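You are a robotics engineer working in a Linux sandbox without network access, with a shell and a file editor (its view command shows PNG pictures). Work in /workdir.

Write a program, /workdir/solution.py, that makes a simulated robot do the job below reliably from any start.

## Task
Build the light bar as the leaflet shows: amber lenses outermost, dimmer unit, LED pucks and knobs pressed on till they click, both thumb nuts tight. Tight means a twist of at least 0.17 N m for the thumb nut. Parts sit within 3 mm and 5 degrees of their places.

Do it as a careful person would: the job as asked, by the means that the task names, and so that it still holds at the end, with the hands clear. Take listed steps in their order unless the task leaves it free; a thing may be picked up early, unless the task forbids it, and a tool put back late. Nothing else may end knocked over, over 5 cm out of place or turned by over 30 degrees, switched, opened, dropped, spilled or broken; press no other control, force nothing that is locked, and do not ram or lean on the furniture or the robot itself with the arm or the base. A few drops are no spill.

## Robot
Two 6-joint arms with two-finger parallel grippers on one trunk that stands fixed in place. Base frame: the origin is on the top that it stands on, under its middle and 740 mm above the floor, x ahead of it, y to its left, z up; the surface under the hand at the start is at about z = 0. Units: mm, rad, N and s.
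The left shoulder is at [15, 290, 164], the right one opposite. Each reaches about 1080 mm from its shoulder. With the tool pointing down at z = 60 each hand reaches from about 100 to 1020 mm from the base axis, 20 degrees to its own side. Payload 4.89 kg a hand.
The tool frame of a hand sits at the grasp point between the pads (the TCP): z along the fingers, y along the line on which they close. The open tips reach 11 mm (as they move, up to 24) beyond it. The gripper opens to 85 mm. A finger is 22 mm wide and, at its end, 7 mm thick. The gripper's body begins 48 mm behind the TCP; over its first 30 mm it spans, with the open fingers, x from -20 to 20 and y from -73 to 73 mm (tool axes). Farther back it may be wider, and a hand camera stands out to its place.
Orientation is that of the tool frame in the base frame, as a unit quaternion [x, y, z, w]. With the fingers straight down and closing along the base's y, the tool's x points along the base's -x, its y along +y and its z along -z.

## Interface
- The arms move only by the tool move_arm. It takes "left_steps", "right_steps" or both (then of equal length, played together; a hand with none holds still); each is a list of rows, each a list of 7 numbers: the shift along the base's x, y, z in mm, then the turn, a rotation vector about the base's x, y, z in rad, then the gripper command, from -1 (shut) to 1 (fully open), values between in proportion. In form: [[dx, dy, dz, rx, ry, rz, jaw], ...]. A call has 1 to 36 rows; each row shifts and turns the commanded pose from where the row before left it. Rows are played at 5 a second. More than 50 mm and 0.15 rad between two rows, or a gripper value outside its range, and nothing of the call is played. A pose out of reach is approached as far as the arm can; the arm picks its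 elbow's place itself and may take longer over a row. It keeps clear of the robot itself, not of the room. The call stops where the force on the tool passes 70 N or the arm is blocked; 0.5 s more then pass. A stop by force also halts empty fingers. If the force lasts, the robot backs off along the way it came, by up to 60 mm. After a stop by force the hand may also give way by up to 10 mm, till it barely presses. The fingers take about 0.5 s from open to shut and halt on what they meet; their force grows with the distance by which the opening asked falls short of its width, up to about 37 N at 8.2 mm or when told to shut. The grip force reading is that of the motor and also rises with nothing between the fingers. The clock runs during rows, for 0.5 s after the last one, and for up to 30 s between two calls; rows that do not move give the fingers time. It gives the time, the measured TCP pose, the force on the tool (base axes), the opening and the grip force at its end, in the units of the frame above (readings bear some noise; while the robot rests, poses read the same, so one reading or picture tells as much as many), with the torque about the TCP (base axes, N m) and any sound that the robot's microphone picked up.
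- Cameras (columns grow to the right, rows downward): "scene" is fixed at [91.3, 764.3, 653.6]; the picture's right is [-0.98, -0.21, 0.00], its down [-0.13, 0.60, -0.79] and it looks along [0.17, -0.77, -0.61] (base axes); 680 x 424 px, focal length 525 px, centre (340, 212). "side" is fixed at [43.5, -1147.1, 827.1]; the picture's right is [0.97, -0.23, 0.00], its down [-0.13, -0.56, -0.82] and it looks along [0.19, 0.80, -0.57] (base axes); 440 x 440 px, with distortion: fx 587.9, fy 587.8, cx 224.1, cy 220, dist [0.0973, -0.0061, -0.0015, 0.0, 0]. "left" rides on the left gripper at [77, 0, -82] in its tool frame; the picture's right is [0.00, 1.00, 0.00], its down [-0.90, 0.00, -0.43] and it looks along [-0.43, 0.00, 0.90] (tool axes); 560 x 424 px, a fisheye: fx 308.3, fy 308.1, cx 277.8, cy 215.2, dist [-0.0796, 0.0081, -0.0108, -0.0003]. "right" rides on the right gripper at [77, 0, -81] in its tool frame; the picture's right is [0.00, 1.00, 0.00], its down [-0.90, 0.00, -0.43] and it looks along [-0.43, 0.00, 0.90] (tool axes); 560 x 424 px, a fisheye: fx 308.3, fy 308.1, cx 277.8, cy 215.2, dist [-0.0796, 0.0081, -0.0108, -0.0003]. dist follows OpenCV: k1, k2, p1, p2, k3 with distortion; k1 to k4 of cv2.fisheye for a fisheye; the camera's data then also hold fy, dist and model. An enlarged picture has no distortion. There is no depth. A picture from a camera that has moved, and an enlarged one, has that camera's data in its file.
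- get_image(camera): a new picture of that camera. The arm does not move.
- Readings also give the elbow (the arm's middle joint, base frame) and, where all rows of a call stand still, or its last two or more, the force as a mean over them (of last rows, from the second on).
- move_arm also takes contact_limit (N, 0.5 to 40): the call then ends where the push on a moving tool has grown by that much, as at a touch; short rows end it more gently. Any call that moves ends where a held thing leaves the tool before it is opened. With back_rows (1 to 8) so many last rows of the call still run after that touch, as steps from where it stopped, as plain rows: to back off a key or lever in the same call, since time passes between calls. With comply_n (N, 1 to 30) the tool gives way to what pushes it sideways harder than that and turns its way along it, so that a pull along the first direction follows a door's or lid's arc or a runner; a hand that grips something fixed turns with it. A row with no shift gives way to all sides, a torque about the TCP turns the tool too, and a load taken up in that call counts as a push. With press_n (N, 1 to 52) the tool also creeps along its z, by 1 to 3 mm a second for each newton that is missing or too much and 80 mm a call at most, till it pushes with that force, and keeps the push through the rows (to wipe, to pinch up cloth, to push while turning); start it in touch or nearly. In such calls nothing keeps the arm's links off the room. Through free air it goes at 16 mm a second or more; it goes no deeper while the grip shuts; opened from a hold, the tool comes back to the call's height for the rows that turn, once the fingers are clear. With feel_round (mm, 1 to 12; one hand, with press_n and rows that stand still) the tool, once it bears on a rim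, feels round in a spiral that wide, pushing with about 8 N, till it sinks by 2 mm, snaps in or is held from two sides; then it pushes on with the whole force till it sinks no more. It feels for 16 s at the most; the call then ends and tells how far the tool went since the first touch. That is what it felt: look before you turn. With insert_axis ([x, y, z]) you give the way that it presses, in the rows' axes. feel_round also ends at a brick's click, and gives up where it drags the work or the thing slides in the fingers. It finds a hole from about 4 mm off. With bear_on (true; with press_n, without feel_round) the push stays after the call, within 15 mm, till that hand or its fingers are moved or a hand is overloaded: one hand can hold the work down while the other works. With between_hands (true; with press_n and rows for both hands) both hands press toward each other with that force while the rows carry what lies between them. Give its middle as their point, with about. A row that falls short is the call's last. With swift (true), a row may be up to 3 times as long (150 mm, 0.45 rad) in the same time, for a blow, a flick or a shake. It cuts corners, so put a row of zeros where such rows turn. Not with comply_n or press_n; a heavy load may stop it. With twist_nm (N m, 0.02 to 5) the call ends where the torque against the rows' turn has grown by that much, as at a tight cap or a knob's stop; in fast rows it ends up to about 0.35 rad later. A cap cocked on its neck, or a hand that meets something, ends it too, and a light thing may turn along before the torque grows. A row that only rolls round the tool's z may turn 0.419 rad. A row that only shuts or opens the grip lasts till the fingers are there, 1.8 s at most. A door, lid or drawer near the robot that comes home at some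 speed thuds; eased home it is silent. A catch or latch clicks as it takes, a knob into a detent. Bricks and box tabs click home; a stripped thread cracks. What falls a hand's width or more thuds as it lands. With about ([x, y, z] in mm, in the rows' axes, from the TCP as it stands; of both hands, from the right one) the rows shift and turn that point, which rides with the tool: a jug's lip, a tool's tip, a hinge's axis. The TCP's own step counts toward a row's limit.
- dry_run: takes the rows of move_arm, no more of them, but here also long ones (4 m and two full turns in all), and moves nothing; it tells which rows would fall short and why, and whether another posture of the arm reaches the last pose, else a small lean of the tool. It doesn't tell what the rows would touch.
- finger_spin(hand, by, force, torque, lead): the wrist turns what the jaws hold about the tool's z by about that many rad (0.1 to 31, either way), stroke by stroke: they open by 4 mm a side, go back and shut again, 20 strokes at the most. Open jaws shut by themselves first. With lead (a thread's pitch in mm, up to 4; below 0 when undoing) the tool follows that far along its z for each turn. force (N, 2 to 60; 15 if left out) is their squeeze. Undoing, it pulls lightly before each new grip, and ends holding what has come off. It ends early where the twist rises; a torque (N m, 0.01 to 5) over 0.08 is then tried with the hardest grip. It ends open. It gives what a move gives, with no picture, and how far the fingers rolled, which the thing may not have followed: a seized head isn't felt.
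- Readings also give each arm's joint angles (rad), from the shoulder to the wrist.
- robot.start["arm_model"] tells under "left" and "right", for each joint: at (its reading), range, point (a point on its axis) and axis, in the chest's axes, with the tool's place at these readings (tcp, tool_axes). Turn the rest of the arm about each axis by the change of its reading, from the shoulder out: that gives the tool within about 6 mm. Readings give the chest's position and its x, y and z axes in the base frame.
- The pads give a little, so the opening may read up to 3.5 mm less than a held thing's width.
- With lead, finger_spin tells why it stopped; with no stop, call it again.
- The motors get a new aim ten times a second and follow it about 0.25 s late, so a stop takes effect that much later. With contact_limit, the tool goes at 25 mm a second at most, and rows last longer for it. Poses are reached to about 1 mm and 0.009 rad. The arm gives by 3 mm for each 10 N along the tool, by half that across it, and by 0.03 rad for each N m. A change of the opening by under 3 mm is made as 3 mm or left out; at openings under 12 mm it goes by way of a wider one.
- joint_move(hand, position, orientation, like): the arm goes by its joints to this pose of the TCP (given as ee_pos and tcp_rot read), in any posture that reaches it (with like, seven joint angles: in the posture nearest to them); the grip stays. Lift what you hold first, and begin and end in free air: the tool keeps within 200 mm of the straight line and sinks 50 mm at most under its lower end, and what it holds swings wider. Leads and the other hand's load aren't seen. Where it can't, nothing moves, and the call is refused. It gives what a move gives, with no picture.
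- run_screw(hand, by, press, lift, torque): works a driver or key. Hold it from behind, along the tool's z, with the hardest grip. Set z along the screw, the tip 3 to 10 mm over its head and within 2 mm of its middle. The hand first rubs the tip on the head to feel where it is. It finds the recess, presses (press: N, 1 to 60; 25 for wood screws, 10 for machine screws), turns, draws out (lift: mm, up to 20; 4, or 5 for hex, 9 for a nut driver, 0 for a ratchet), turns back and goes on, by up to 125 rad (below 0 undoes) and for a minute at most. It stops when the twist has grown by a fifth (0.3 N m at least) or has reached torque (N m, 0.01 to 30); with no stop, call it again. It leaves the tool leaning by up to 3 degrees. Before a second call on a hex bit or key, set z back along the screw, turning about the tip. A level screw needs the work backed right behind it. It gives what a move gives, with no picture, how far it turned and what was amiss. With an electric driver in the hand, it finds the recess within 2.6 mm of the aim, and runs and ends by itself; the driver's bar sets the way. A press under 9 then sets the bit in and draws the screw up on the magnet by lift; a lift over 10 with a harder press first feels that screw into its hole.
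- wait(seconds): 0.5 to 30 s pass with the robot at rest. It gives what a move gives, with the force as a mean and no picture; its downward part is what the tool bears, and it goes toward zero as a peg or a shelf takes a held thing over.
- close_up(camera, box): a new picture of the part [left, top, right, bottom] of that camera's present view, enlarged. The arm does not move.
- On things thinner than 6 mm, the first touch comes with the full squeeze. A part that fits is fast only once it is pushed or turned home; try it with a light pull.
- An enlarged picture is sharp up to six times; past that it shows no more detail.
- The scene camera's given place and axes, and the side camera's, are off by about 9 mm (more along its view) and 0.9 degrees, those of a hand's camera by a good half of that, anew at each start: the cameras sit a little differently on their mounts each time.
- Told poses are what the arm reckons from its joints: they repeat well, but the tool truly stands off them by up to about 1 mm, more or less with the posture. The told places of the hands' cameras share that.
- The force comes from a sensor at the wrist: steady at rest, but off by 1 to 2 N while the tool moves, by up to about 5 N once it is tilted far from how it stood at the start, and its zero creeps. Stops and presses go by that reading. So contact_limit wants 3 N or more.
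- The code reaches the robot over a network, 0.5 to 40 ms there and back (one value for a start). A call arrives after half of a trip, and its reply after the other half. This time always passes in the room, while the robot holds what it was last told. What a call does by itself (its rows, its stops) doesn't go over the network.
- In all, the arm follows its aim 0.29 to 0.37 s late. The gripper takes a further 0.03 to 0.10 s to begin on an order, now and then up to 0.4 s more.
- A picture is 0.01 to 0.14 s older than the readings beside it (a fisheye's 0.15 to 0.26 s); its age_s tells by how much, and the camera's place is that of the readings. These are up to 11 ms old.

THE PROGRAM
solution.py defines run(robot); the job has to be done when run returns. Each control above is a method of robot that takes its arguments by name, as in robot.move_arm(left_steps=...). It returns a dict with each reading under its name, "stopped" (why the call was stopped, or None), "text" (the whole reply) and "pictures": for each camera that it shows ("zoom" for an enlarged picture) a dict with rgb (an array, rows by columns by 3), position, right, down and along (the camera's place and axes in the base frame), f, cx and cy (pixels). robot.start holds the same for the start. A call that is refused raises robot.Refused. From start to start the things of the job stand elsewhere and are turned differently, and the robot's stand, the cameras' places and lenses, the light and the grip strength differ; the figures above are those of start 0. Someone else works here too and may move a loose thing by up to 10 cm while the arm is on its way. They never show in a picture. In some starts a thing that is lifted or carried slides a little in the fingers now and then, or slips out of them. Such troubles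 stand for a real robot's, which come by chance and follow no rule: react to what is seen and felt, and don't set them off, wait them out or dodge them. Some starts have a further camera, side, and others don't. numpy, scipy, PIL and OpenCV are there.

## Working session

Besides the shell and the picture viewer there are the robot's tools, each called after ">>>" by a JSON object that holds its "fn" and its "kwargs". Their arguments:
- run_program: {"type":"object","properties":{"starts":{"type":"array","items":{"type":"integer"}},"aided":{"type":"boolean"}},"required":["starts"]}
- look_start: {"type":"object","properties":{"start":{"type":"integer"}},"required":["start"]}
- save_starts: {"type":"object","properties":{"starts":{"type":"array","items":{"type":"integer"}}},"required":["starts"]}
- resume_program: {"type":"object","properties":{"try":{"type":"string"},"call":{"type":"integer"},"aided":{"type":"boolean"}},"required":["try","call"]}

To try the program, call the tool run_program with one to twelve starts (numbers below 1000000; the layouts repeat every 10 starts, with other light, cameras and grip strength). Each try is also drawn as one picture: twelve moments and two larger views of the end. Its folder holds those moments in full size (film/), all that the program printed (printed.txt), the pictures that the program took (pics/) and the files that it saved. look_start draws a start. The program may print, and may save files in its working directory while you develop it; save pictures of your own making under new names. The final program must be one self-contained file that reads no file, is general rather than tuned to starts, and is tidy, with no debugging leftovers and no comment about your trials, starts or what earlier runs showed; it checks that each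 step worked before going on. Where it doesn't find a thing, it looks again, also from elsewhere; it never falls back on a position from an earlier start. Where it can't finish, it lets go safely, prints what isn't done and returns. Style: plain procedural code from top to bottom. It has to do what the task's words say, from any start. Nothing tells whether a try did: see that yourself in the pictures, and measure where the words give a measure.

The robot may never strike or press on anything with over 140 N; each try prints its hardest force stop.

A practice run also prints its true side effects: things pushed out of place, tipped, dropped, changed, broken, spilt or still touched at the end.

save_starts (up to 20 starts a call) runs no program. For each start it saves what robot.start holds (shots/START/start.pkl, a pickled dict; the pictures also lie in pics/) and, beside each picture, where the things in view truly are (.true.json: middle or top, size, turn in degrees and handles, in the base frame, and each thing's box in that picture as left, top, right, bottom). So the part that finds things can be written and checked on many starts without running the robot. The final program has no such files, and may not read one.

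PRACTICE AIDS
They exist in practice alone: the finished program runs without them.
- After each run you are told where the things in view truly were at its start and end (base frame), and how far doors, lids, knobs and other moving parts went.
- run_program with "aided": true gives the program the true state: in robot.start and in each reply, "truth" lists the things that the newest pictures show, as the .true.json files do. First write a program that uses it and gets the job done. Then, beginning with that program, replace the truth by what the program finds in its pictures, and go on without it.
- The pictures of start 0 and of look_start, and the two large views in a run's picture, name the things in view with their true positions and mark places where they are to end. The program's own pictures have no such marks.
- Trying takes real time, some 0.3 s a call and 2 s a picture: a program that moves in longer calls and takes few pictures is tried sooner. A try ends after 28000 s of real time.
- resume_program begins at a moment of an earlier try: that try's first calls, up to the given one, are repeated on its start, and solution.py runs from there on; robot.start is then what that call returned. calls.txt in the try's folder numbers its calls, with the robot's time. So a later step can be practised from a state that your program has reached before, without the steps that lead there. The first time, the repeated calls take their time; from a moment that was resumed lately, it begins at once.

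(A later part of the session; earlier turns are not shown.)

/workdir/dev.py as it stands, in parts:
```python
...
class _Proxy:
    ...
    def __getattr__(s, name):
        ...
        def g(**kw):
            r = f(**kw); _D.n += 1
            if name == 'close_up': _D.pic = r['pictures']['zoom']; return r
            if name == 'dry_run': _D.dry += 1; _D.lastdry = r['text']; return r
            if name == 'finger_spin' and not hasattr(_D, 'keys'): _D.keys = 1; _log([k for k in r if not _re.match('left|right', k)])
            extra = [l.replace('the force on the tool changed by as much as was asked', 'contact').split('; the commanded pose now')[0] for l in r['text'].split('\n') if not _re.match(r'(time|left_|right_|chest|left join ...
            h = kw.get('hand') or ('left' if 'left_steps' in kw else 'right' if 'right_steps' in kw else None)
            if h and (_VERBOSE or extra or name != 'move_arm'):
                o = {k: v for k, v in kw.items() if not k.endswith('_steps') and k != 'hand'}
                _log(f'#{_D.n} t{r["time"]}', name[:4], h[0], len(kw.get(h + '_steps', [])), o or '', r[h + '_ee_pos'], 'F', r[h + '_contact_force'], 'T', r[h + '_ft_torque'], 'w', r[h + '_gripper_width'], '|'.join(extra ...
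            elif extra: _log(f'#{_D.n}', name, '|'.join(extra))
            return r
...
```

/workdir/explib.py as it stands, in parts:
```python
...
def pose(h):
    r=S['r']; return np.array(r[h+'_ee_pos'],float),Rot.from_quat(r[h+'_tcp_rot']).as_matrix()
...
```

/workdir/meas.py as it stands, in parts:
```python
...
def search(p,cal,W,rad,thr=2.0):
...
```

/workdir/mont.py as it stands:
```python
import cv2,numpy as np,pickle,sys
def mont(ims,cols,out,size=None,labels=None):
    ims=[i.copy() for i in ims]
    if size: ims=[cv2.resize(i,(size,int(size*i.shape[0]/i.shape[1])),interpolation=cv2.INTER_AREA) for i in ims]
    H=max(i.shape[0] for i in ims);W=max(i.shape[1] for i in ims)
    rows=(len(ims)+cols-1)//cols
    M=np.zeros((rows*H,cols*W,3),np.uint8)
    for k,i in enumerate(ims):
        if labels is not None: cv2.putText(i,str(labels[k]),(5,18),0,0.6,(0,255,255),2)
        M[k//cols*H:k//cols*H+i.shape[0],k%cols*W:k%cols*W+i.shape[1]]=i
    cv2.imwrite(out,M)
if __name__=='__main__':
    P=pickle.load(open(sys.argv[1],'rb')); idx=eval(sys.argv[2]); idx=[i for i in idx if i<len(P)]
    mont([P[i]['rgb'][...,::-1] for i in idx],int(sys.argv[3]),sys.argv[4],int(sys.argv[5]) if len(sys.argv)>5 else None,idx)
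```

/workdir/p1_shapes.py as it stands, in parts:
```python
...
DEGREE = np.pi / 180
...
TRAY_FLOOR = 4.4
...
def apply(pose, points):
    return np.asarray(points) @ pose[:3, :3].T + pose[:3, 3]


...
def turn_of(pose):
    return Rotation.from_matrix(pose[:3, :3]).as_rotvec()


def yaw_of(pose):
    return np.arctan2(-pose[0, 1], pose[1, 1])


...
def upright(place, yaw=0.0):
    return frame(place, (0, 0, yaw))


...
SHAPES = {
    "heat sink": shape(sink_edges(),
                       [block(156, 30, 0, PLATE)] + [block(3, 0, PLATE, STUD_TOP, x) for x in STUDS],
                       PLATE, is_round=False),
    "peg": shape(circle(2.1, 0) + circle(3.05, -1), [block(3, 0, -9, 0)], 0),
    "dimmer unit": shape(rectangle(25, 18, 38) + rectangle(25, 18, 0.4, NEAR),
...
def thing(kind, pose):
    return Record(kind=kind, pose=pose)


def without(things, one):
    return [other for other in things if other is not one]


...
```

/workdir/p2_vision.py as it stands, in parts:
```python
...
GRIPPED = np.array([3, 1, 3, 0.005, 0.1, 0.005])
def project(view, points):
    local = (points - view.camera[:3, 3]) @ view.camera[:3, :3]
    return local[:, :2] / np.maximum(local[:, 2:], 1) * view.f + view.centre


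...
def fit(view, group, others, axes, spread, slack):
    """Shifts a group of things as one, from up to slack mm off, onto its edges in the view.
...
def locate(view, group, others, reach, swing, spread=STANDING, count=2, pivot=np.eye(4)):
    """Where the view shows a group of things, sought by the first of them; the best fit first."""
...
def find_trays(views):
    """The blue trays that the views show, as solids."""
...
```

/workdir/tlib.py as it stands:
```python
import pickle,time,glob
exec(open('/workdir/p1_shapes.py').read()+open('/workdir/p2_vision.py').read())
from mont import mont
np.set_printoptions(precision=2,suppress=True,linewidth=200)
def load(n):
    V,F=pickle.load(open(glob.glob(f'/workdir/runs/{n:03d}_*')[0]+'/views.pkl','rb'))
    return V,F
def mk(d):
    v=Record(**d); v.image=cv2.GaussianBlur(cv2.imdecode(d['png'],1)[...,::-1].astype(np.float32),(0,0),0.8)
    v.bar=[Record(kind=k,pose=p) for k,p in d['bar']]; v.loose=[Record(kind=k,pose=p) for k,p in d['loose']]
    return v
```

```bash
cd /workdir && cat > t7.py <<'EOF'
from tlib import *
V,F=load(12)
vs=[mk(V[i]) for i in range(11,15)]
t=time.time(); tr=find_trays(vs); print([(p[:3,3],np.degrees(yaw_of(p)),s) for p,s in tr],time.time()-t)
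prev=None
for i,d in enumerate(V):
    if d['by']=='look_at_held' and V[i-1]['by']=='look_at_part':
        v=mk(d); kind,grip=d['held']; m=SHAPES[kind]
        part=thing(kind,d['tool']@grip); z0=part.pose[2,3]; part.pose[2,3]=0 if kind=='cover' else TRAY_FLOOR
        pivot=upright((0,0,m.tips+7),yaw_of(inv(part.pose)@d['tool']))
        r=fit(v,[part],[],part.pose@pivot,GRIPPED,2.5)
        ax=part.pose@pivot; dd=inv(ax)@r.shift@ax
        print(i,kind,'%.2f/%d'%(r.support,r.count),dd[:3,3],turn_of(dd)/DEGREE)
    if d['by']=='look_at_part':
        v=mk(d); P=apply(v.camera,(0,0,1))
        part=min(v.loose,key=lambda t:norm(project(v,apply(t.pose,[(0,0,SHAPES[t.kind].face)]))[0]-v.centre))
        part.pose[2,3]=0 if part.kind=='cover' else TRAY_FLOOR
        f=locate(v,[part],without(v.loose,part),8,0.1)
        if f: print('   look',i,part.kind,'%.2f/%d'%(f[0].support,f[0].count),f[0].pose[:3,3]-part.pose[:3,3])
EOF
python3 t7.py
```

```text
[(array([291.99, 281.98,   6.5 ]), np.float64(4.610649585723877), (np.float64(126.47649383544922), np.float64(129.82046508789062), 6.5)), (array([ 288.72, -366.22,    6.5 ]), np.float64(82.87498474121094), (np.float64(127.1355972290039), np.float64(126.26736450195312), 6.5))] 0.17070627212524414
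   look 15 dimmer unit 1.00/76 [-1.29  0.36  0.48]
16 dimmer unit 0.98/51 [-0.03 -0.08  0.16] [ 0.07  0.23 -0.35]
   look 21 LED puck 1.00/89 [-0.54 -0.05  0.68]
   look 26 LED puck 1.00/88 [-0.64 -0.19  0.67]
27 LED puck 0.97/79 [-0.27 -0.21  0.43] [ 0.16 -0.01 -0.  ]
   look 32 LED puck 1.00/89 [-0.07  0.29  0.83]
33 LED puck 0.96/80 [-0.26 -0.47  0.56] [ 0.12 -0.11  0.  ]
   look 38 LED puck 1.00/88 [-1.02 -0.25  0.56]
39 LED puck 0.99/79 [-0.11  0.23  0.2 ] [-0.01 -0.02 -0.  ]
   look 44 LED puck 1.00/88 [-0.6  -0.22  0.86]
45 LED puck 1.00/79 [-0.19  0.05  0.49] [0.16 0.12 0.  ]
   look 50 reflector cup 0.98/100 [-0.14  0.05  0.63]
51 reflector cup 0.97/90 [0.07 1.12 0.35] [ 0.05  0.04 -0.  ]
   look 56 reflector cup 0.98/98 [-0.7   0.31  0.31]
57 reflector cup 0.99/90 [-0.19 -0.15  0.07] [-0.12  0.05  0.  ]
   look 62 reflector cup 0.99/100 [-0.55  0.19  0.22]
63 reflector cup 0.98/90 [-0.07  0.74  0.28] [0.19 0.16 0.  ]
   look 68 reflector cup 0.97/100 [-0.65  0.82  0.55]
69 reflector cup 0.96/94 [-0.09 -0.87  0.03] [-0.04 -0.02 -0.  ]
   look 74 amber lens 0.99/76 [ 0.22  0.27 -0.27]
75 amber lens 0.96/69 [ 0.27  0.01 -0.33] [-0.03  0.27 -0.  ]
   look 80 amber lens 0.97/76 [ 0.39  0.25 -0.17]
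81 amber lens 0.97/69 [ 0.38 -0.35 -0.37] [-0.05  0.23  0.  ]
   look 86 opal lens 0.97/76 [-1.11  1.11  0.17]
87 opal lens 0.97/68 [ 0.08 -0.42 -0.37] [-0.53  0.11  0.  ]
   look 92 opal lens 0.97/74 [-0.94  1.37  0.28]
93 opal lens 0.97/68 [-0.17 -0.22 -0.31] [ 0.02  0.05 -0.  ]
   look 98 spacer sleeve 1.00/66 [-0.16  0.9   0.65]
99 spacer sleeve 0.83/58 [-0.06 -0.71 -0.2 ] [-0.55  0.1   0.  ]
   look 104 spacer sleeve 0.99/67 [-0.42  0.52  0.41]
105 spacer sleeve 0.95/55 [ 0.19 -0.54  0.07] [-0.38 -0.03 -0.  ]
   look 110 cover 0.99/377 [ 0.04  0.65 -0.94]
111 cover 0.80/168 [ 0.89 -0.18 -0.94] [-0.32  0.46  0.04]
   look 116 thumb nut 0.96/80 [-0.48 -0.12  0.04]
117 thumb nut 1.00/69 [-0.1  -0.68  0.34] [-0.75  0.16 -0.  ]
   look 122 thumb nut 0.97/80 [-0.2  -0.46  0.12]
123 thumb nut 1.00/67 [ 0.02 -0.41  0.26] [-0.75  0.12 -0.  ]
   look 128 knob 0.88/49 [-0.04  0.09  0.04]
129 knob 0.97/40 [ 0.18 -0.24 -0.23] [-0.3   1.01  0.  ]
   look 134 knob 0.98/49 [-0.45  0.19  0.26]
135 knob 0.98/41 [ 0.29 -0.64 -0.18] [-0.04  0.45  0.  ]
```

>>> {"fn": "run_program", "kwargs": {"starts": [1,2]}}

```text
start 1: the program ran to its end; ended at 1753 s after 1186 calls; force stops 0; side effects: none; picture: runs/015_start1/film.png
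truly, at the start (base frame, mm): heat sink middle [197.0, 114.0, 40.0], turned -96.0 degrees; reflector cup middle [359.0, 510.0, 21.0], turned -89.0 degrees; amber lens middle [184.0, -138.0, 13.0], turned -101.0 degrees; reflector cup middle [431.0, 513.0, 21.0], turned -89.0 degrees; opal lens middle [241.0, -224.0, 13.0], turned -101.0 degrees; reflector cup middle [431.0, 441.0, 21.0], turned -89.0 degrees; opal lens middle [168.0, -208.0, 13.0], turned -101.0 degrees; reflector cup middle [435.0, 368.0, 21.0], turned -89.0 degrees; amber lens middle [256.0, -150.0, 13.0], turned -101.0 degrees; light bar cover middle [382.0, 133.0, 23.0], turned -95.0 degrees; spacer sleeve middle [154.0, -283.0, 25.0], turned -101.0 degrees; spacer sleeve middle [213.0, -294.0, 25.0], turned -101.0 degrees; dimmer unit middle [284.0, 505.0, 32.0], turned -86.0 degrees; led puck middle [283.0, 426.0, 10.0], turned -89.0 degrees; led puck middle [288.0, 363.0, 10.0], turned -89.0 degrees; led puck middle [356.0, 362.0, 10.0], turned -89.0 degrees
truly, at the end (base frame, mm): heat sink middle [194.0, 112.0, 40.0], turned -95.0 degrees; reflector cup middle [190.0, 57.0, 41.0], turned -168.0 degrees; amber lens middle [185.0, 9.0, 61.0], turned -91.0 degrees; reflector cup middle [199.0, 168.0, 41.0], turned -170.0 degrees; opal lens middle [190.0, 57.0, 61.0], turned -76.0 degrees; reflector cup middle [185.0, 9.0, 41.0], turned -169.0 degrees; opal lens middle [199.0, 168.0, 61.0], turned -91.0 degrees; reflector cup middle [203.0, 216.0, 41.0], turned -138.0 degrees; amber lens middle [203.0, 216.0, 61.0], turned 135.0 degrees; light bar cover middle [195.0, 112.0, 47.0], turned -95.0 degrees; spacer sleeve middle [182.0, -28.0, 45.0], turned -91.0 degrees; spacer sleeve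 middle [207.0, 253.0, 45.0], turned -112.0 degrees; dimmer unit middle [194.0, 112.0, 52.0], turned -95.0 degrees; led puck middle [185.0, 9.0, 30.0], turned -155.0 degrees; led puck middle [189.0, 57.0, 30.0], turned -138.0 degrees; led puck middle [199.0, 168.0, 30.0], turned -153.0 degrees
_held True (array([ 0.4 , -0.08, 27.5 ]), array([-0.77, -0.05]))
    #1173 t1728.0 move r 2 {'contact_limit': 6} [193.8, 97.5, 111.1] F [0.0, 0.5, -0.3] T [-0.07, -0.01, 0.02] w 17.6 head pan, tilt: [0.468, 1.147]
    err done [ 0.6  -0.28  0.52] [-3.29  3.03  2.32] F [0.0, 0.5, -0.3]
    #1174 t1731.8 move r 19 {'contact_limit': 10} [193.6, 97.3, 99.9] F [-0.1, 0.2, 0.7] T [-0.02, -0.01, 0.02] w 17.6 head pan, tilt: [0.468, 1.147]|stopped in row 17 (right hand): contact
    err STOP [ 0.4  -0.48  7.32] [-3.29  3.03  2.32] F [-0.1, 0.2, 0.7]
  < lower_onto_seat True 
  #1175 t1733.3 move r 3  [193.5, 97.3, 99.8] F [-0.1, 0.1, -0.5] T [-0.03, -0.02, 0.01] w 29.6 head pan, tilt: [0.468, 1.147]
  #1176 t1734.8 move r 4  [193.4, 97.5, 122.8] F [-0.4, 0.2, -1.1] T [-0.05, -0.07, -0.01] w 29.6 head pan, tilt: [0.468, 1.147]
  > inspect  right knob@-15.0 #1176 real1009
    > look_at_bar  right [193.3, 97.73, 80.83] #1176 real1009
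      #1177 wait head pan, tilt: [0.468, 1.147]
      fit v150 heat sink 25 sup 0.77/354 [ 0.01 -0.46 -0.14] [ 0.09  0.26 -0.04] res 0.29
    < look_at_bar v150 [195.21, 111.87, -0.14, 85.03, 0.0]
    fit v150 knob 1 sup 0.96/49 [ 0.01 -0.14 -0.47] [0.1  0.81 0.  ] res 0.04
  < inspect (knob[193.45, 97.27, 72.89, 85.03, 0.82],True) 
  > press_home  right knob@-15.0 #1178 real1010
    #1180 t1738.0 move r 6  [193.4, 97.7, 125.4] F [-0.5, 0.2, -0.9] T [-0.04, -0.07, 0.0] w 0.0 head pan, tilt: [0.468, 1.147]
    #1181 t1739.0 move r 2 {'contact_limit': 6} [193.2, 97.6, 117.2] F [0.1, 0.7, -0.2] T [-0.09, 0.01, 0.03] w 0.0 head pan, tilt: [0.468, 1.147]
    #1182 t1741.6 move r 12 {'contact_limit': 4} [193.5, 97.9, 110.8] F [-0.2, -0.2, 0.2] T [0.01, -0.03, 0.01] w 0.0 head pan, tilt: [0.468, 1.147]|stopped in row 10 (right hand): contact
    err STOP [0.19 0.62 4.95] [ 1.35 -1.47 -2.42] F [-0.2, -0.2, 0.2]
    #1183 t1744.7 move r 12 {'press_n': 34} [193.6, 98.8, 109.4] F [-3.1, -6.3, 33.5] T [-0.23, 0.07, 0.02] w 0.0 head pan, tilt: [0.468, 1.147]|heard: snap
    #1184 t1746.1 move r 4  [193.4, 98.0, 113.9] F [0.0, -0.1, -1.0] T [0.03, 0.0, 0.01] w 0.0 head pan, tilt: [0.468, 1.147]
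    #1185 t1747.6 move r 4  [193.0, 97.4, 128.1] F [0.3, 0.0, -1.1] T [0.0, 0.03, -0.01] w 0.0 head pan, tilt: [0.468, 1.147]
  < press_home True 
< install True 
#1186 t1752.9 move r 23  [339.5, -399.8, 339.5] F [0.1, 0.4, -0.3] T [-0.08, 0.05, 0.04] w 0.0 head pan, tilt: [0.468, 1.147]
The light bar is built.
END calls 1186 dry 463 views 151 real 1019 bar 25

start 2: the program ran to its end; ended at 1304 s after 738 calls; force stops 0; side effects: none; picture: runs/015_start2/film.png
truly, at the start (base frame, mm): heat sink middle [187.0, -82.0, 40.0], turned 88.0 degrees; reflector cup middle [261.0, 344.0, 21.0], turned -82.0 degrees; amber lens middle [291.0, -327.0, 13.0], turned -109.0 degrees; reflector cup middle [332.0, 357.0, 21.0], turned -82.0 degrees; opal lens middle [336.0, -421.0, 13.0], turned -109.0 degrees; reflector cup middle [341.0, 285.0, 21.0], turned -82.0 degrees; opal lens middle [266.0, -395.0, 13.0], turned -109.0 degrees; reflector cup middle [354.0, 214.0, 21.0], turned -82.0 degrees; amber lens middle [361.0, -349.0, 13.0], turned -109.0 degrees; light bar cover middle [356.0, -71.0, 23.0], turned 70.0 degrees; spacer sleeve middle [242.0, -467.0, 25.0], turned -109.0 degrees; spacer sleeve middle [299.0, -486.0, 25.0], turned -109.0 degrees; dimmer unit middle [187.0, 329.0, 32.0], turned -79.0 degrees; led puck middle [196.0, 252.0, 10.0], turned -82.0 degrees; led puck middle [209.0, 189.0, 10.0], turned -82.0 degrees; led puck middle [277.0, 197.0, 10.0], turned -82.0 degrees
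truly, at the end (base frame, mm): heat sink middle [191.0, -82.0, 40.0], turned 86.0 degrees; reflector cup middle [199.0, 22.0, 41.0], turned -130.0 degrees; amber lens middle [185.0, -185.0, 61.0], turned -73.0 degrees; reflector cup middle [188.0, -137.0, 41.0], turned -146.0 degrees; opal lens middle [188.0, -137.0, 61.0], turned -38.0 degrees; reflector cup middle [185.0, -186.0, 41.0], turned 19.0 degrees; opal lens middle [196.0, -26.0, 61.0], turned -38.0 degrees; reflector cup middle [196.0, -26.0, 41.0], turned -131.0 degrees; amber lens middle [200.0, 22.0, 61.0], turned -53.0 degrees; light bar cover middle [192.0, -82.0, 47.0], turned 86.0 degrees; spacer sleeve middle [181.0, -223.0, 45.0], turned -24.0 degrees; spacer sleeve middle [202.0, 59.0, 45.0], turned -27.0 degrees; dimmer unit middle [191.0, -82.0, 52.0], turned -94.0 degrees; led puck middle [199.0, 22.0, 30.0], turned -100.0 degrees; led puck middle [195.0, -26.0, 30.0], turned -101.0 degrees; led puck middle [187.0, -138.0, 30.0], turned -116.0 degrees
  0.66 -0.  ] [0. 0. 0.] res 0.30
    < hover_by_seat 1.57 
    #721 t1276.1 move r 1  [190.6, -96.8, 123.4] F [0.7, 0.9, 0.2] T [-0.14, 0.04, 0.0] w 17.6 
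    #722 t1277.2 move r 2 {'contact_limit': 6} [190.4, -97.9, 115.2] F [0.3, 0.8, 0.8] T [-0.12, -0.01, -0.01] w 17.6 
    > look_at_held  #722 real657
      fit v96 knob 1 sup 0.95/41 [-0.54 -0.61 -0.14] [-0.09  0.62 -0.  ] res 0.16
    < look_at_held True (array([ 0.99, -0.64, 27.94]), array([-0.85,  0.21]))
    #725 t1279.5 move r 2 {'contact_limit': 6} [190.2, -97.0, 111.2] F [0.7, 0.6, 0.4] T [-0.09, 0.05, 0.01] w 17.6 
    err done [0.08 0.01 0.53] [ 2.05 -0.29 -1.97] F [0.7, 0.6, 0.4]
    #726 t1283.3 move r 19 {'contact_limit': 10} [190.4, -97.0, 100.3] F [-0.1, 0.4, 1.6] T [-0.05, -0.06, 0.0] w 17.6 stopped in row 16 (right hand): contact
    err STOP [0.28 0.01 7.63] [ 0.58 -1.65 -1.98] F [-0.1, 0.4, 1.6]
  < lower_onto_seat True 
  #727 t1284.8 move r 3  [190.4, -97.0, 100.2] F [0.2, 0.7, 0.7] T [-0.1, -0.03, 0.0] w 29.6 
  #728 t1286.3 move r 4  [190.0, -97.1, 122.9] F [0.6, 0.1, -0.2] T [-0.01, 0.03, -0.02] w 29.6 
  > inspect  right knob@-15.0 #728 real663
    > look_at_bar  right [190.61, -97.62, 80.46] #728 real663
      fit v97 heat sink 25 sup 0.74/398 [-0.1  -0.16 -0.19] [ 0.02 -0.07  0.03] res 0.37
    < look_at_bar v97 [192.3, -82.77, -0.19, 85.73, 0.0]
    fit v97 knob 1 sup 0.94/49 [-0.27 -0.13 -0.53] [0.13 0.7  0.  ] res 0.08
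  < inspect (knob[190.63, -98.06, 72.77, 85.73, 0.71],True) 
  > press_home  right knob@-15.0 #730 real664
    #732 t1289.7 move r 6  [189.9, -97.6, 125.9] F [0.4, 0.7, 0.1] T [-0.12, -0.01, -0.01] w 0.0 
    #733 t1290.8 move r 2 {'contact_limit': 6} [190.7, -97.7, 116.8] F [0.0, 0.3, 0.9] T [-0.03, -0.06, 0.0] w 0.0 
    #734 t1293.0 move r 11 {'contact_limit': 4} [191.0, -97.5, 110.9] F [-0.1, 0.4, 1.2] T [-0.05, -0.07, -0.01] w 0.0 stopped in row 9 (right hand): contact
    err STOP [0.48 0.28 5.1 ] [ 0.11  2.83 -0.41] F [-0.1, 0.4, 1.2]
    #735 t1296.2 move r 12 {'press_n': 34} [191.6, -97.3, 109.3] F [-3.0, -5.7, 33.9] T [-0.38, 0.09, 0.05] w 0.0 heard: snap
    #736 t1297.7 move r 4  [190.9, -98.1, 114.9] F [0.4, 0.7, 0.7] T [-0.11, -0.01, -0.02] w 0.0 
    #737 t1299.2 move r 4  [190.9, -97.8, 129.1] F [0.6, 0.6, 0.0] T [-0.11, 0.02, -0.03] w 0.0 
  < press_home True 
< install True 
#738 t1303.5 move r 18  [339.7, -400.0, 339.6] F [-0.3, 0.3, -0.1] T [-0.07, -0.05, 0.02] w 0.0 
The light bar is built.
END calls 738 dry 212 views 98 real 673 bar 25
```

```bash
cd /workdir && sed -i "s/(time|left_|right_|chest|left joints|right joints)/(time|left_|right_|chest|head pan|left joints|right joints)/" dev.py && cat > summ.py <<'EOF'
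import sys,re,glob
# one line per install; anomalies listed
for d in sorted(glob.glob(f'runs/{int(sys.argv[1]):03d}_*')):
    if len(sys.argv)>3 and not d.endswith('start'+sys.argv[3]): continue
    full=len(sys.argv)>2 and sys.argv[2]=='f'
    L=open(d+'/printed.txt').read().split('\n'); print('==',d,[l for l in L if l.startswith(('END','Not done','The ','A call','Trace'))])
    cur=None;out=[]
    def flush():
        if cur and (full or cur['odd']): print(' ',cur['name'][:22].ljust(22),' '.join(cur['s']))
    for l in L:
        t=l.strip()
        if t.startswith('< calibrate') and full: print(' ',t[:150])
        if t.startswith('> install'): flush(); cur=dict(name=t[11:].split(' #')[0],s=['#'+t.split('#')[1].split()[0]],odd=False); last=None
        if not cur: continue
        s=cur['s']
        if t.startswith('< plan_grasp'):
            m=re.search(r'\((\w+),(-?[\d.]+),([\d.]+)',t)
            s.append(f'{m[1][0].upper()}{round(float(m[3])*57.3)}' if m else 'NOPLAN'); cur['odd']|=not m
        m=re.match(r'fit v(\d+) (.*?) (\d+) sup ([\d.]+)/(\d+) \[(.*?)\] \[(.*?)\]',t)
        if m: last=m
        if t.startswith('< look_at_held'):
            x=[float(a) for a in last[6].split()]; r=[float(a) for a in last[7].split()]
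            big=abs(x[0])>1.5 or abs(x[2])>1.5 or abs(r[1])>2 or float(last[4])<.75 or 'False' in t
            s.append(f'held[v{last[1]} {last[4]} x{x[0]:.1f} z{x[2]:.1f} r{r[1]:.1f}]'+('!' if big else '')); cur['odd']|=big
        if t.startswith('< look_at_bar'):
            s.append(f'bar{last[4]}' + ('NONE' if 'None' in t else '')); cur['odd']|='None' in t or float(last[4])<.68
        if t.startswith('< hover_by_seat') and last[3]=='1' and last[2]!='heat sink':
            s.append(f'{last[2][:3]}[{last[4]} {" ".join("%.1f"%float(a) for a in last[6].split()[:2])}]')
        if t.startswith('err'): err=t
        if t.startswith('< lower_onto_seat'):
            try:
                z=float(re.search(r'\[(.*?)\]',err)[1].split()[2])-6; s.append(f'h={z:.1f}')
            except Exception: pass
            if 'False' in t: s.append('LOWERFAIL'); cur['odd']=True
        if t.startswith('> hover_by_seat'):
            cur['n']=cur.get('n',0)+1
            if cur['n']>1:
                cur['odd']=True
                try: s.append('RETRY(h=%.1f)'%(float(re.search(r'\[(.*?)\]',err)[1].split()[2])-6))
                except Exception: s.append('RETRY')
        if t.startswith('< inspect'):
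            s.append(f'insp[v{last[1]} {last[4]} {" ".join("%.1f"%float(a) for a in last[6].split())}]'+('' if 'True' in t else 'BAD')); cur['odd']|='True' not in t
        if t.startswith('< look_at_part False'): s.append('GONE'); cur['odd']=True
        if t.startswith('< pick False'): s.append('PICKFAIL'); cur['odd']=True
        if t.startswith('> survey'): s.append('SURVEY'); cur['odd']=True
        if t.startswith('> set_down'): s.append('SETDOWN'); cur['odd']=True
        if t.startswith('> find_bar'): s.append('FINDBAR'); cur['odd']=True
        if t.startswith('< install False') or t.startswith('< press_home False') or t.startswith('< tighten False'): s.append(t[2:].upper()); cur['odd']=True
        m=re.search(r'fingers rolled: ([-\d.]+)',t)
        if m: s.append('r%.1f'%float(m[1]))
        m=re.search(r'heard: ([^|]*)',t)
        if m: s.append('~'+m[1].strip()); cur['odd']|=m[1].strip()!='snap'
        m=re.search(r'stopped[^|]*',t)
        if m and t.startswith('#') and 'contact' not in m[0] and 'torque asked' not in m[0]: s.append('{'+t.split()[0]+' '+m[0][:90]+'}'); cur['odd']=True
    flush()
EOF
python3 summ.py 15 f; grep -m1 "\['" runs/015_start1/printed.txt | cut -c1-400;  grep -m1 "\['time" runs/015_start2/printed.txt | cut -c1-400
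```

```text
== runs/015_start1 ['The light bar is built.', 'END calls 1186 dry 463 views 151 real 1019 bar 25']
  < calibrate True (array([4.73, 4.48, 5.28]), array([ 5.21, -4.32, -0.27]), [197.52, 114.49, 0.0, 84.44, 0.0])
  < calibrate True (array([ 2.38, -3.41,  2.4 ]), array([6.21, 4.49, 3.53]), [197.75, 114.63, 0.0, 84.52, 0.0])
  dimmer unit@0.0        #50 L0 PICKFAIL SURVEY L0 bar1.00 held[v21 0.54 x3.5 z-0.8 r0.2]! h=1.2 bar1.00 insp[v22 1.00 0.2 -0.2 -0.6] ~snap {#100 stopped in row 3 (left hand): the held thing left the tool; the commanded pose is now the }
  LED puck@104.0         #101 L0 bar0.90 held[v25 1.00 x0.0 z-0.1 r0.1] h=1.6 bar0.85 insp[v26 1.00 -0.3 -0.3 -0.6] ~snap
  LED puck@56.0          #131 L0 bar0.99 held[v29 0.97 x-0.2 z0.2 r0.2] h=1.6 bar0.92 insp[v30 0.98 -0.3 -0.2 -0.5] ~snap
  LED puck@-56.0         #161 L7 bar0.94 held[v33 0.96 x-0.1 z-0.3 r-0.0] h=1.5 bar0.98 insp[v34 0.99 -0.2 -0.2 -0.3] ~snap
  LED puck@-104.0        #203 L7 bar0.94 held[v37 0.99 x0.2 z-0.1 r0.2] h=1.8 bar0.95 insp[v38 0.99 -0.2 -0.1 -0.4] ~snap
  reflector cup@104.0    #245 L0 bar0.90 held[v41 0.95 x0.3 z0.0 r0.0] h=0.3 bar0.84 insp[v42 0.94 0.0 -0.3 -0.2]
  reflector cup@56.0     #268 L0 bar0.93 held[v45 0.94 x0.2 z0.3 r-0.0] h=-0.2 bar0.84 insp[v46 0.87 -0.3 -0.3 -0.3]
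  reflector cup@-56.0    #291 L0 bar0.92 held[v49 0.91 x0.0 z0.3 r0.1] h=0.0 bar0.82 insp[v50 0.85 -0.7 0.0 -0.2]
  reflector cup@-104.0   #314 L0 bar0.88 held[v53 0.29 x0.8 z-0.7 r2.9]! h=0.1 bar0.77 insp[v54 0.87 0.3 -0.2 0.5]
  amber lens@104.0       #337 R22 bar0.83 ref[0.95 0.1 -0.1] held[v57 0.37 x-1.4 z-0.9 r-9.4]! RETRY(h=3.0) bar0.80 held[v59 0.83 x-0.1 z-1.9 r-6.9]! h=0.9 bar0.86 insp[v60 0.91 -0.0 0.2 0.7]
  amber lens@-104.0      #438 R0 bar0.83 ref[0.91 0.1 -0.2] held[v63 0.90 x0.3 z-0.2 r-0.0] h=-0.5 bar0.88 insp[v64 0.92 0.5 -0.2 -0.7]
  opal lens@56.0         #461 R7 bar0.91 ref[0.93 0.1 -0.2] held[v67 0.93 x-0.0 z-0.3 r-0.1] h=-0.6 bar0.77 insp[v68 0.92 0.3 0.2 -0.6]
  opal lens@-56.0        #496 R0 bar0.88 ref[0.94 -0.1 0.0] held[v71 0.90 x-0.0 z-0.0 r-0.2] h=0.1 bar0.74 insp[v72 0.94 0.3 -0.4 -0.3]
  spacer sleeve@141.0    #519 R7 spa[0.18 -0.4 0.4] h=-6.0 LOWERFAIL SETDOWN held[v74 0.95 x0.4 z-0.1 r0.1] L0 RETRY(h=-6.3) bar0.59NONE FINDBAR bar0.57NONE FINDBAR bar0.57NONE FINDBAR h=-6.3 LOWERFAIL SETDOWN held[v88 0.88 x-0.2 z-0.1 r-0.2] L0 RETRY(h=-5.6) bar0.54NONE FINDBAR bar0.55NONE FINDBAR bar0.59NONE FINDBAR h=-5.6 LOWERFAIL SETDOWN held[v105 0.88 x-0.0 z0.1 r0.1] L0 RETRY(h=-6.0) bar0.56NONE FINDBAR bar0.56NONE FINDBAR bar0.54NONE FINDBAR h=-6.0 LOWERFAIL SETDOWN held[v122 0.93 x-0.1 z-0.4 r-0.1] L0 RETRY(h=-6.7) bar0.60 peg[0.83 0.0 0.1] held[v125 0.95 x0.0 z0.2 r-0.1] h=0.5 bar0.65 insp[v126 0.90 0.2 -0.7 0.6]
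  spacer sleeve@-141.0   #983 R15 bar0.81 peg[0.60 0.2 0.2] held[v129 0.86 x0.1 z-0.3 r-0.1] h=-0.6 bar0.84 insp[v130 0.96 0.1 -0.3 0.3]
  cover@0.0              #1032 L0 bar0.78 held[v133 0.77 x-1.4 z0.2 r0.2] h=-0.5 bar0.79 insp[v134 0.88 -0.0 0.2 -0.0]
  thumb nut@141.0        #1056 L0 bar0.80 peg[0.64 -0.0 0.1] held[v137 0.97 x-0.6 z0.2 r0.2] h=5.5 r15.6 r15.7 r6.7 r2.5 bar0.76 insp[v138 0.94 0.1 0.3 0.6]
  thumb nut@-141.0       #1097 R0 bar0.81 peg[0.69 0.3 0.4] held[v141 1.00 x0.2 z-0.3 r-0.4] h=5.3 r18.9 r15.7 r5.3 r0.0 bar0.83 insp[v142 0.94 -0.3 -0.2 -0.1]
  knob@15.0              #1125 R0 bar0.73 peg[0.81 0.1 0.5] held[v145 0.97 x0.1 z-0.3 r0.7] h=1.6 bar0.81 insp[v146 0.98 -0.1 0.1 -0.2] ~snap
  knob@-15.0             #1155 R0 bar0.80 peg[0.83 0.3 0.6] held[v149 0.95 x0.4 z0.0 r0.6] h=1.3 bar0.77 insp[v150 0.96 0.0 -0.1 -0.5] ~snap
== runs/015_start2 ['The light bar is built.', 'END calls 738 dry 212 views 98 real 673 bar 25']
  < calibrate True (array([-1.77,  2.05, -2.03]), array([-3.09, -1.75, -0.14]), [187.58, -81.25, 0.0, 87.7, 0.0])
  < calibrate True (array([-1.12, -5.76,  2.37]), array([ 1.99, -0.35, -6.37]), [187.75, -82.34, 0.0, 87.59, 0.0])
  dimmer unit@0.0        #50 L22 bar0.95 held[v17 0.50 x-0.1 z-0.3 r-1.5]! h=2.2 bar0.94 insp[v18 0.98 0.5 -0.0 -0.2] ~snap
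  LED puck@104.0         #90 L7 bar0.99 {#117 stopped in row 12 (left hand): the held thing left the tool; the commanded pose is now the} h=-5.4 LOWERFAIL bar0.88 insp[v21 1.00 -0.1 -0.1 -0.4] ~snap
  LED puck@56.0          #127 L0 bar0.99 held[v24 0.97 x-0.2 z0.2 r0.4] h=1.3 bar0.91 insp[v25 0.99 -0.3 -0.2 -0.6] ~snap
  LED puck@-56.0         #157 L0 bar0.99 held[v28 0.97 x0.0 z0.2 r0.6] h=1.4 bar0.98 insp[v29 0.99 -0.3 -0.2 -0.3] ~snap
  LED puck@-104.0        #187 L0 LED[1.00 0.5 0.4] h=-6.3 LOWERFAIL SETDOWN held[v31 0.97 x-0.2 z0.2 r0.1] L22 RETRY(h=-5.9) bar0.87 held[v34 0.97 x0.8 z0.1 r0.1] h=1.5 bar0.92 insp[v35 0.95 -0.1 -0.4 -0.6] ~snap
  reflector cup@104.0    #282 L7 bar0.96 held[v38 0.86 x-0.2 z0.5 r0.1] h=0.3 bar0.81 insp[v39 0.93 0.2 -0.3 0.0]
  reflector cup@56.0     #318 L0 bar0.97 held[v42 0.89 x-0.1 z-0.0 r0.2] h=-0.6 bar0.82 insp[v43 0.93 -0.3 -0.1 -0.3]
  reflector cup@-56.0    #341 L0 bar0.95 held[v46 0.25 x-1.9 z0.8 r2.3]! h=-0.2 bar0.95 insp[v47 0.91 0.1 0.0 -0.1]
  reflector cup@-104.0   #364 L22 bar0.94 held[v50 0.91 x0.3 z-0.3 r0.2] h=-0.0 bar0.75 insp[v51 0.98 0.2 -0.8 -0.3]
  amber lens@104.0       #424 R0 bar0.82 ref[0.94 0.6 -0.4] held[v54 0.27 x-2.1 z1.6 r-1.7]! h=0.3 bar0.90 insp[v55 0.94 0.4 -0.1 -0.8]
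  amber lens@-104.0      #448 R0 bar0.73 ref[0.92 0.3 -0.6] held[v58 0.27 x1.9 z-0.3 r-3.2]! h=-0.3 bar0.86 insp[v59 0.96 0.3 0.0 -0.5]
  opal lens@56.0         #471 R7 bar0.90 ref[0.96 -0.1 -0.0] held[v62 0.95 x-0.5 z-0.3 r-0.1] h=0.0 bar0.88 insp[v63 0.93 0.2 0.0 -0.3]
  opal lens@-56.0        #506 R0 bar0.85 ref[0.94 0.1 0.0] held[v66 0.92 x-0.6 z-0.2 r-0.1] h=-0.0 bar0.83 insp[v67 0.99 1.0 -0.4 -0.3]
  spacer sleeve@141.0    #529 R0 bar0.81 peg[0.52 0.1 -0.1] held[v70 0.28 x2.5 z-1.4 r-3.5]! h=0.1 bar0.80 insp[v71 0.97 -0.8 0.6 1.4]
  spacer sleeve@-141.0   #553 R7 bar0.85 peg[0.64 -0.2 -0.0] held[v74 0.41 x-3.4 z1.6 r-4.1]! h=-0.4 bar0.68 insp[v75 0.98 0.2 0.1 -0.0]
  cover@0.0              #589 R0 bar0.76 held[v78 0.65 x1.9 z0.1 r-0.0]! h=0.0 bar0.82 insp[v79 0.80 0.3 0.4 -0.1]
  thumb nut@141.0        #612 R0 bar0.71 peg[0.60 -0.4 0.6] held[v82 0.97 x-0.6 z-0.1 r-0.4] h=5.7 r18.9 r15.7 r3.5 r0.0 bar0.65 insp[v83 0.89 -0.3 0.2 1.0]
  thumb nut@-141.0       #639 R0 bar0.79 peg[0.69 0.0 0.2] held[v86 1.00 x-0.7 z0.1 r-0.5] h=5.3 r19.2 r15.7 r3.2 r0.0 bar0.75 insp[v87 0.94 0.3 -0.3 -0.6]
  knob@15.0              #666 R0 bar0.73 peg[0.86 -0.0 0.5] held[v90 0.95 x-0.8 z0.0 r0.6] RETRY(h=7.4) bar0.77 peg[0.83 -0.0 0.1] held[v92 0.95 x0.3 z0.3 r-0.1] h=1.8 bar0.76 insp[v93 0.94 -0.5 0.2 -0.2] ~snap
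  knob@-15.0             #707 R0 bar0.78 peg[0.83 -0.1 0.7] held[v96 0.95 x-0.5 z-0.1 r0.6] h=1.6 bar0.74 insp[v97 0.94 -0.3 -0.1 -0.5] ~snap
    ['stopped', 'text', 'time', 'chest position', 'chest axes', 'head pan, tilt', 'fingers rolled', 'strokes', 'pictures']
```

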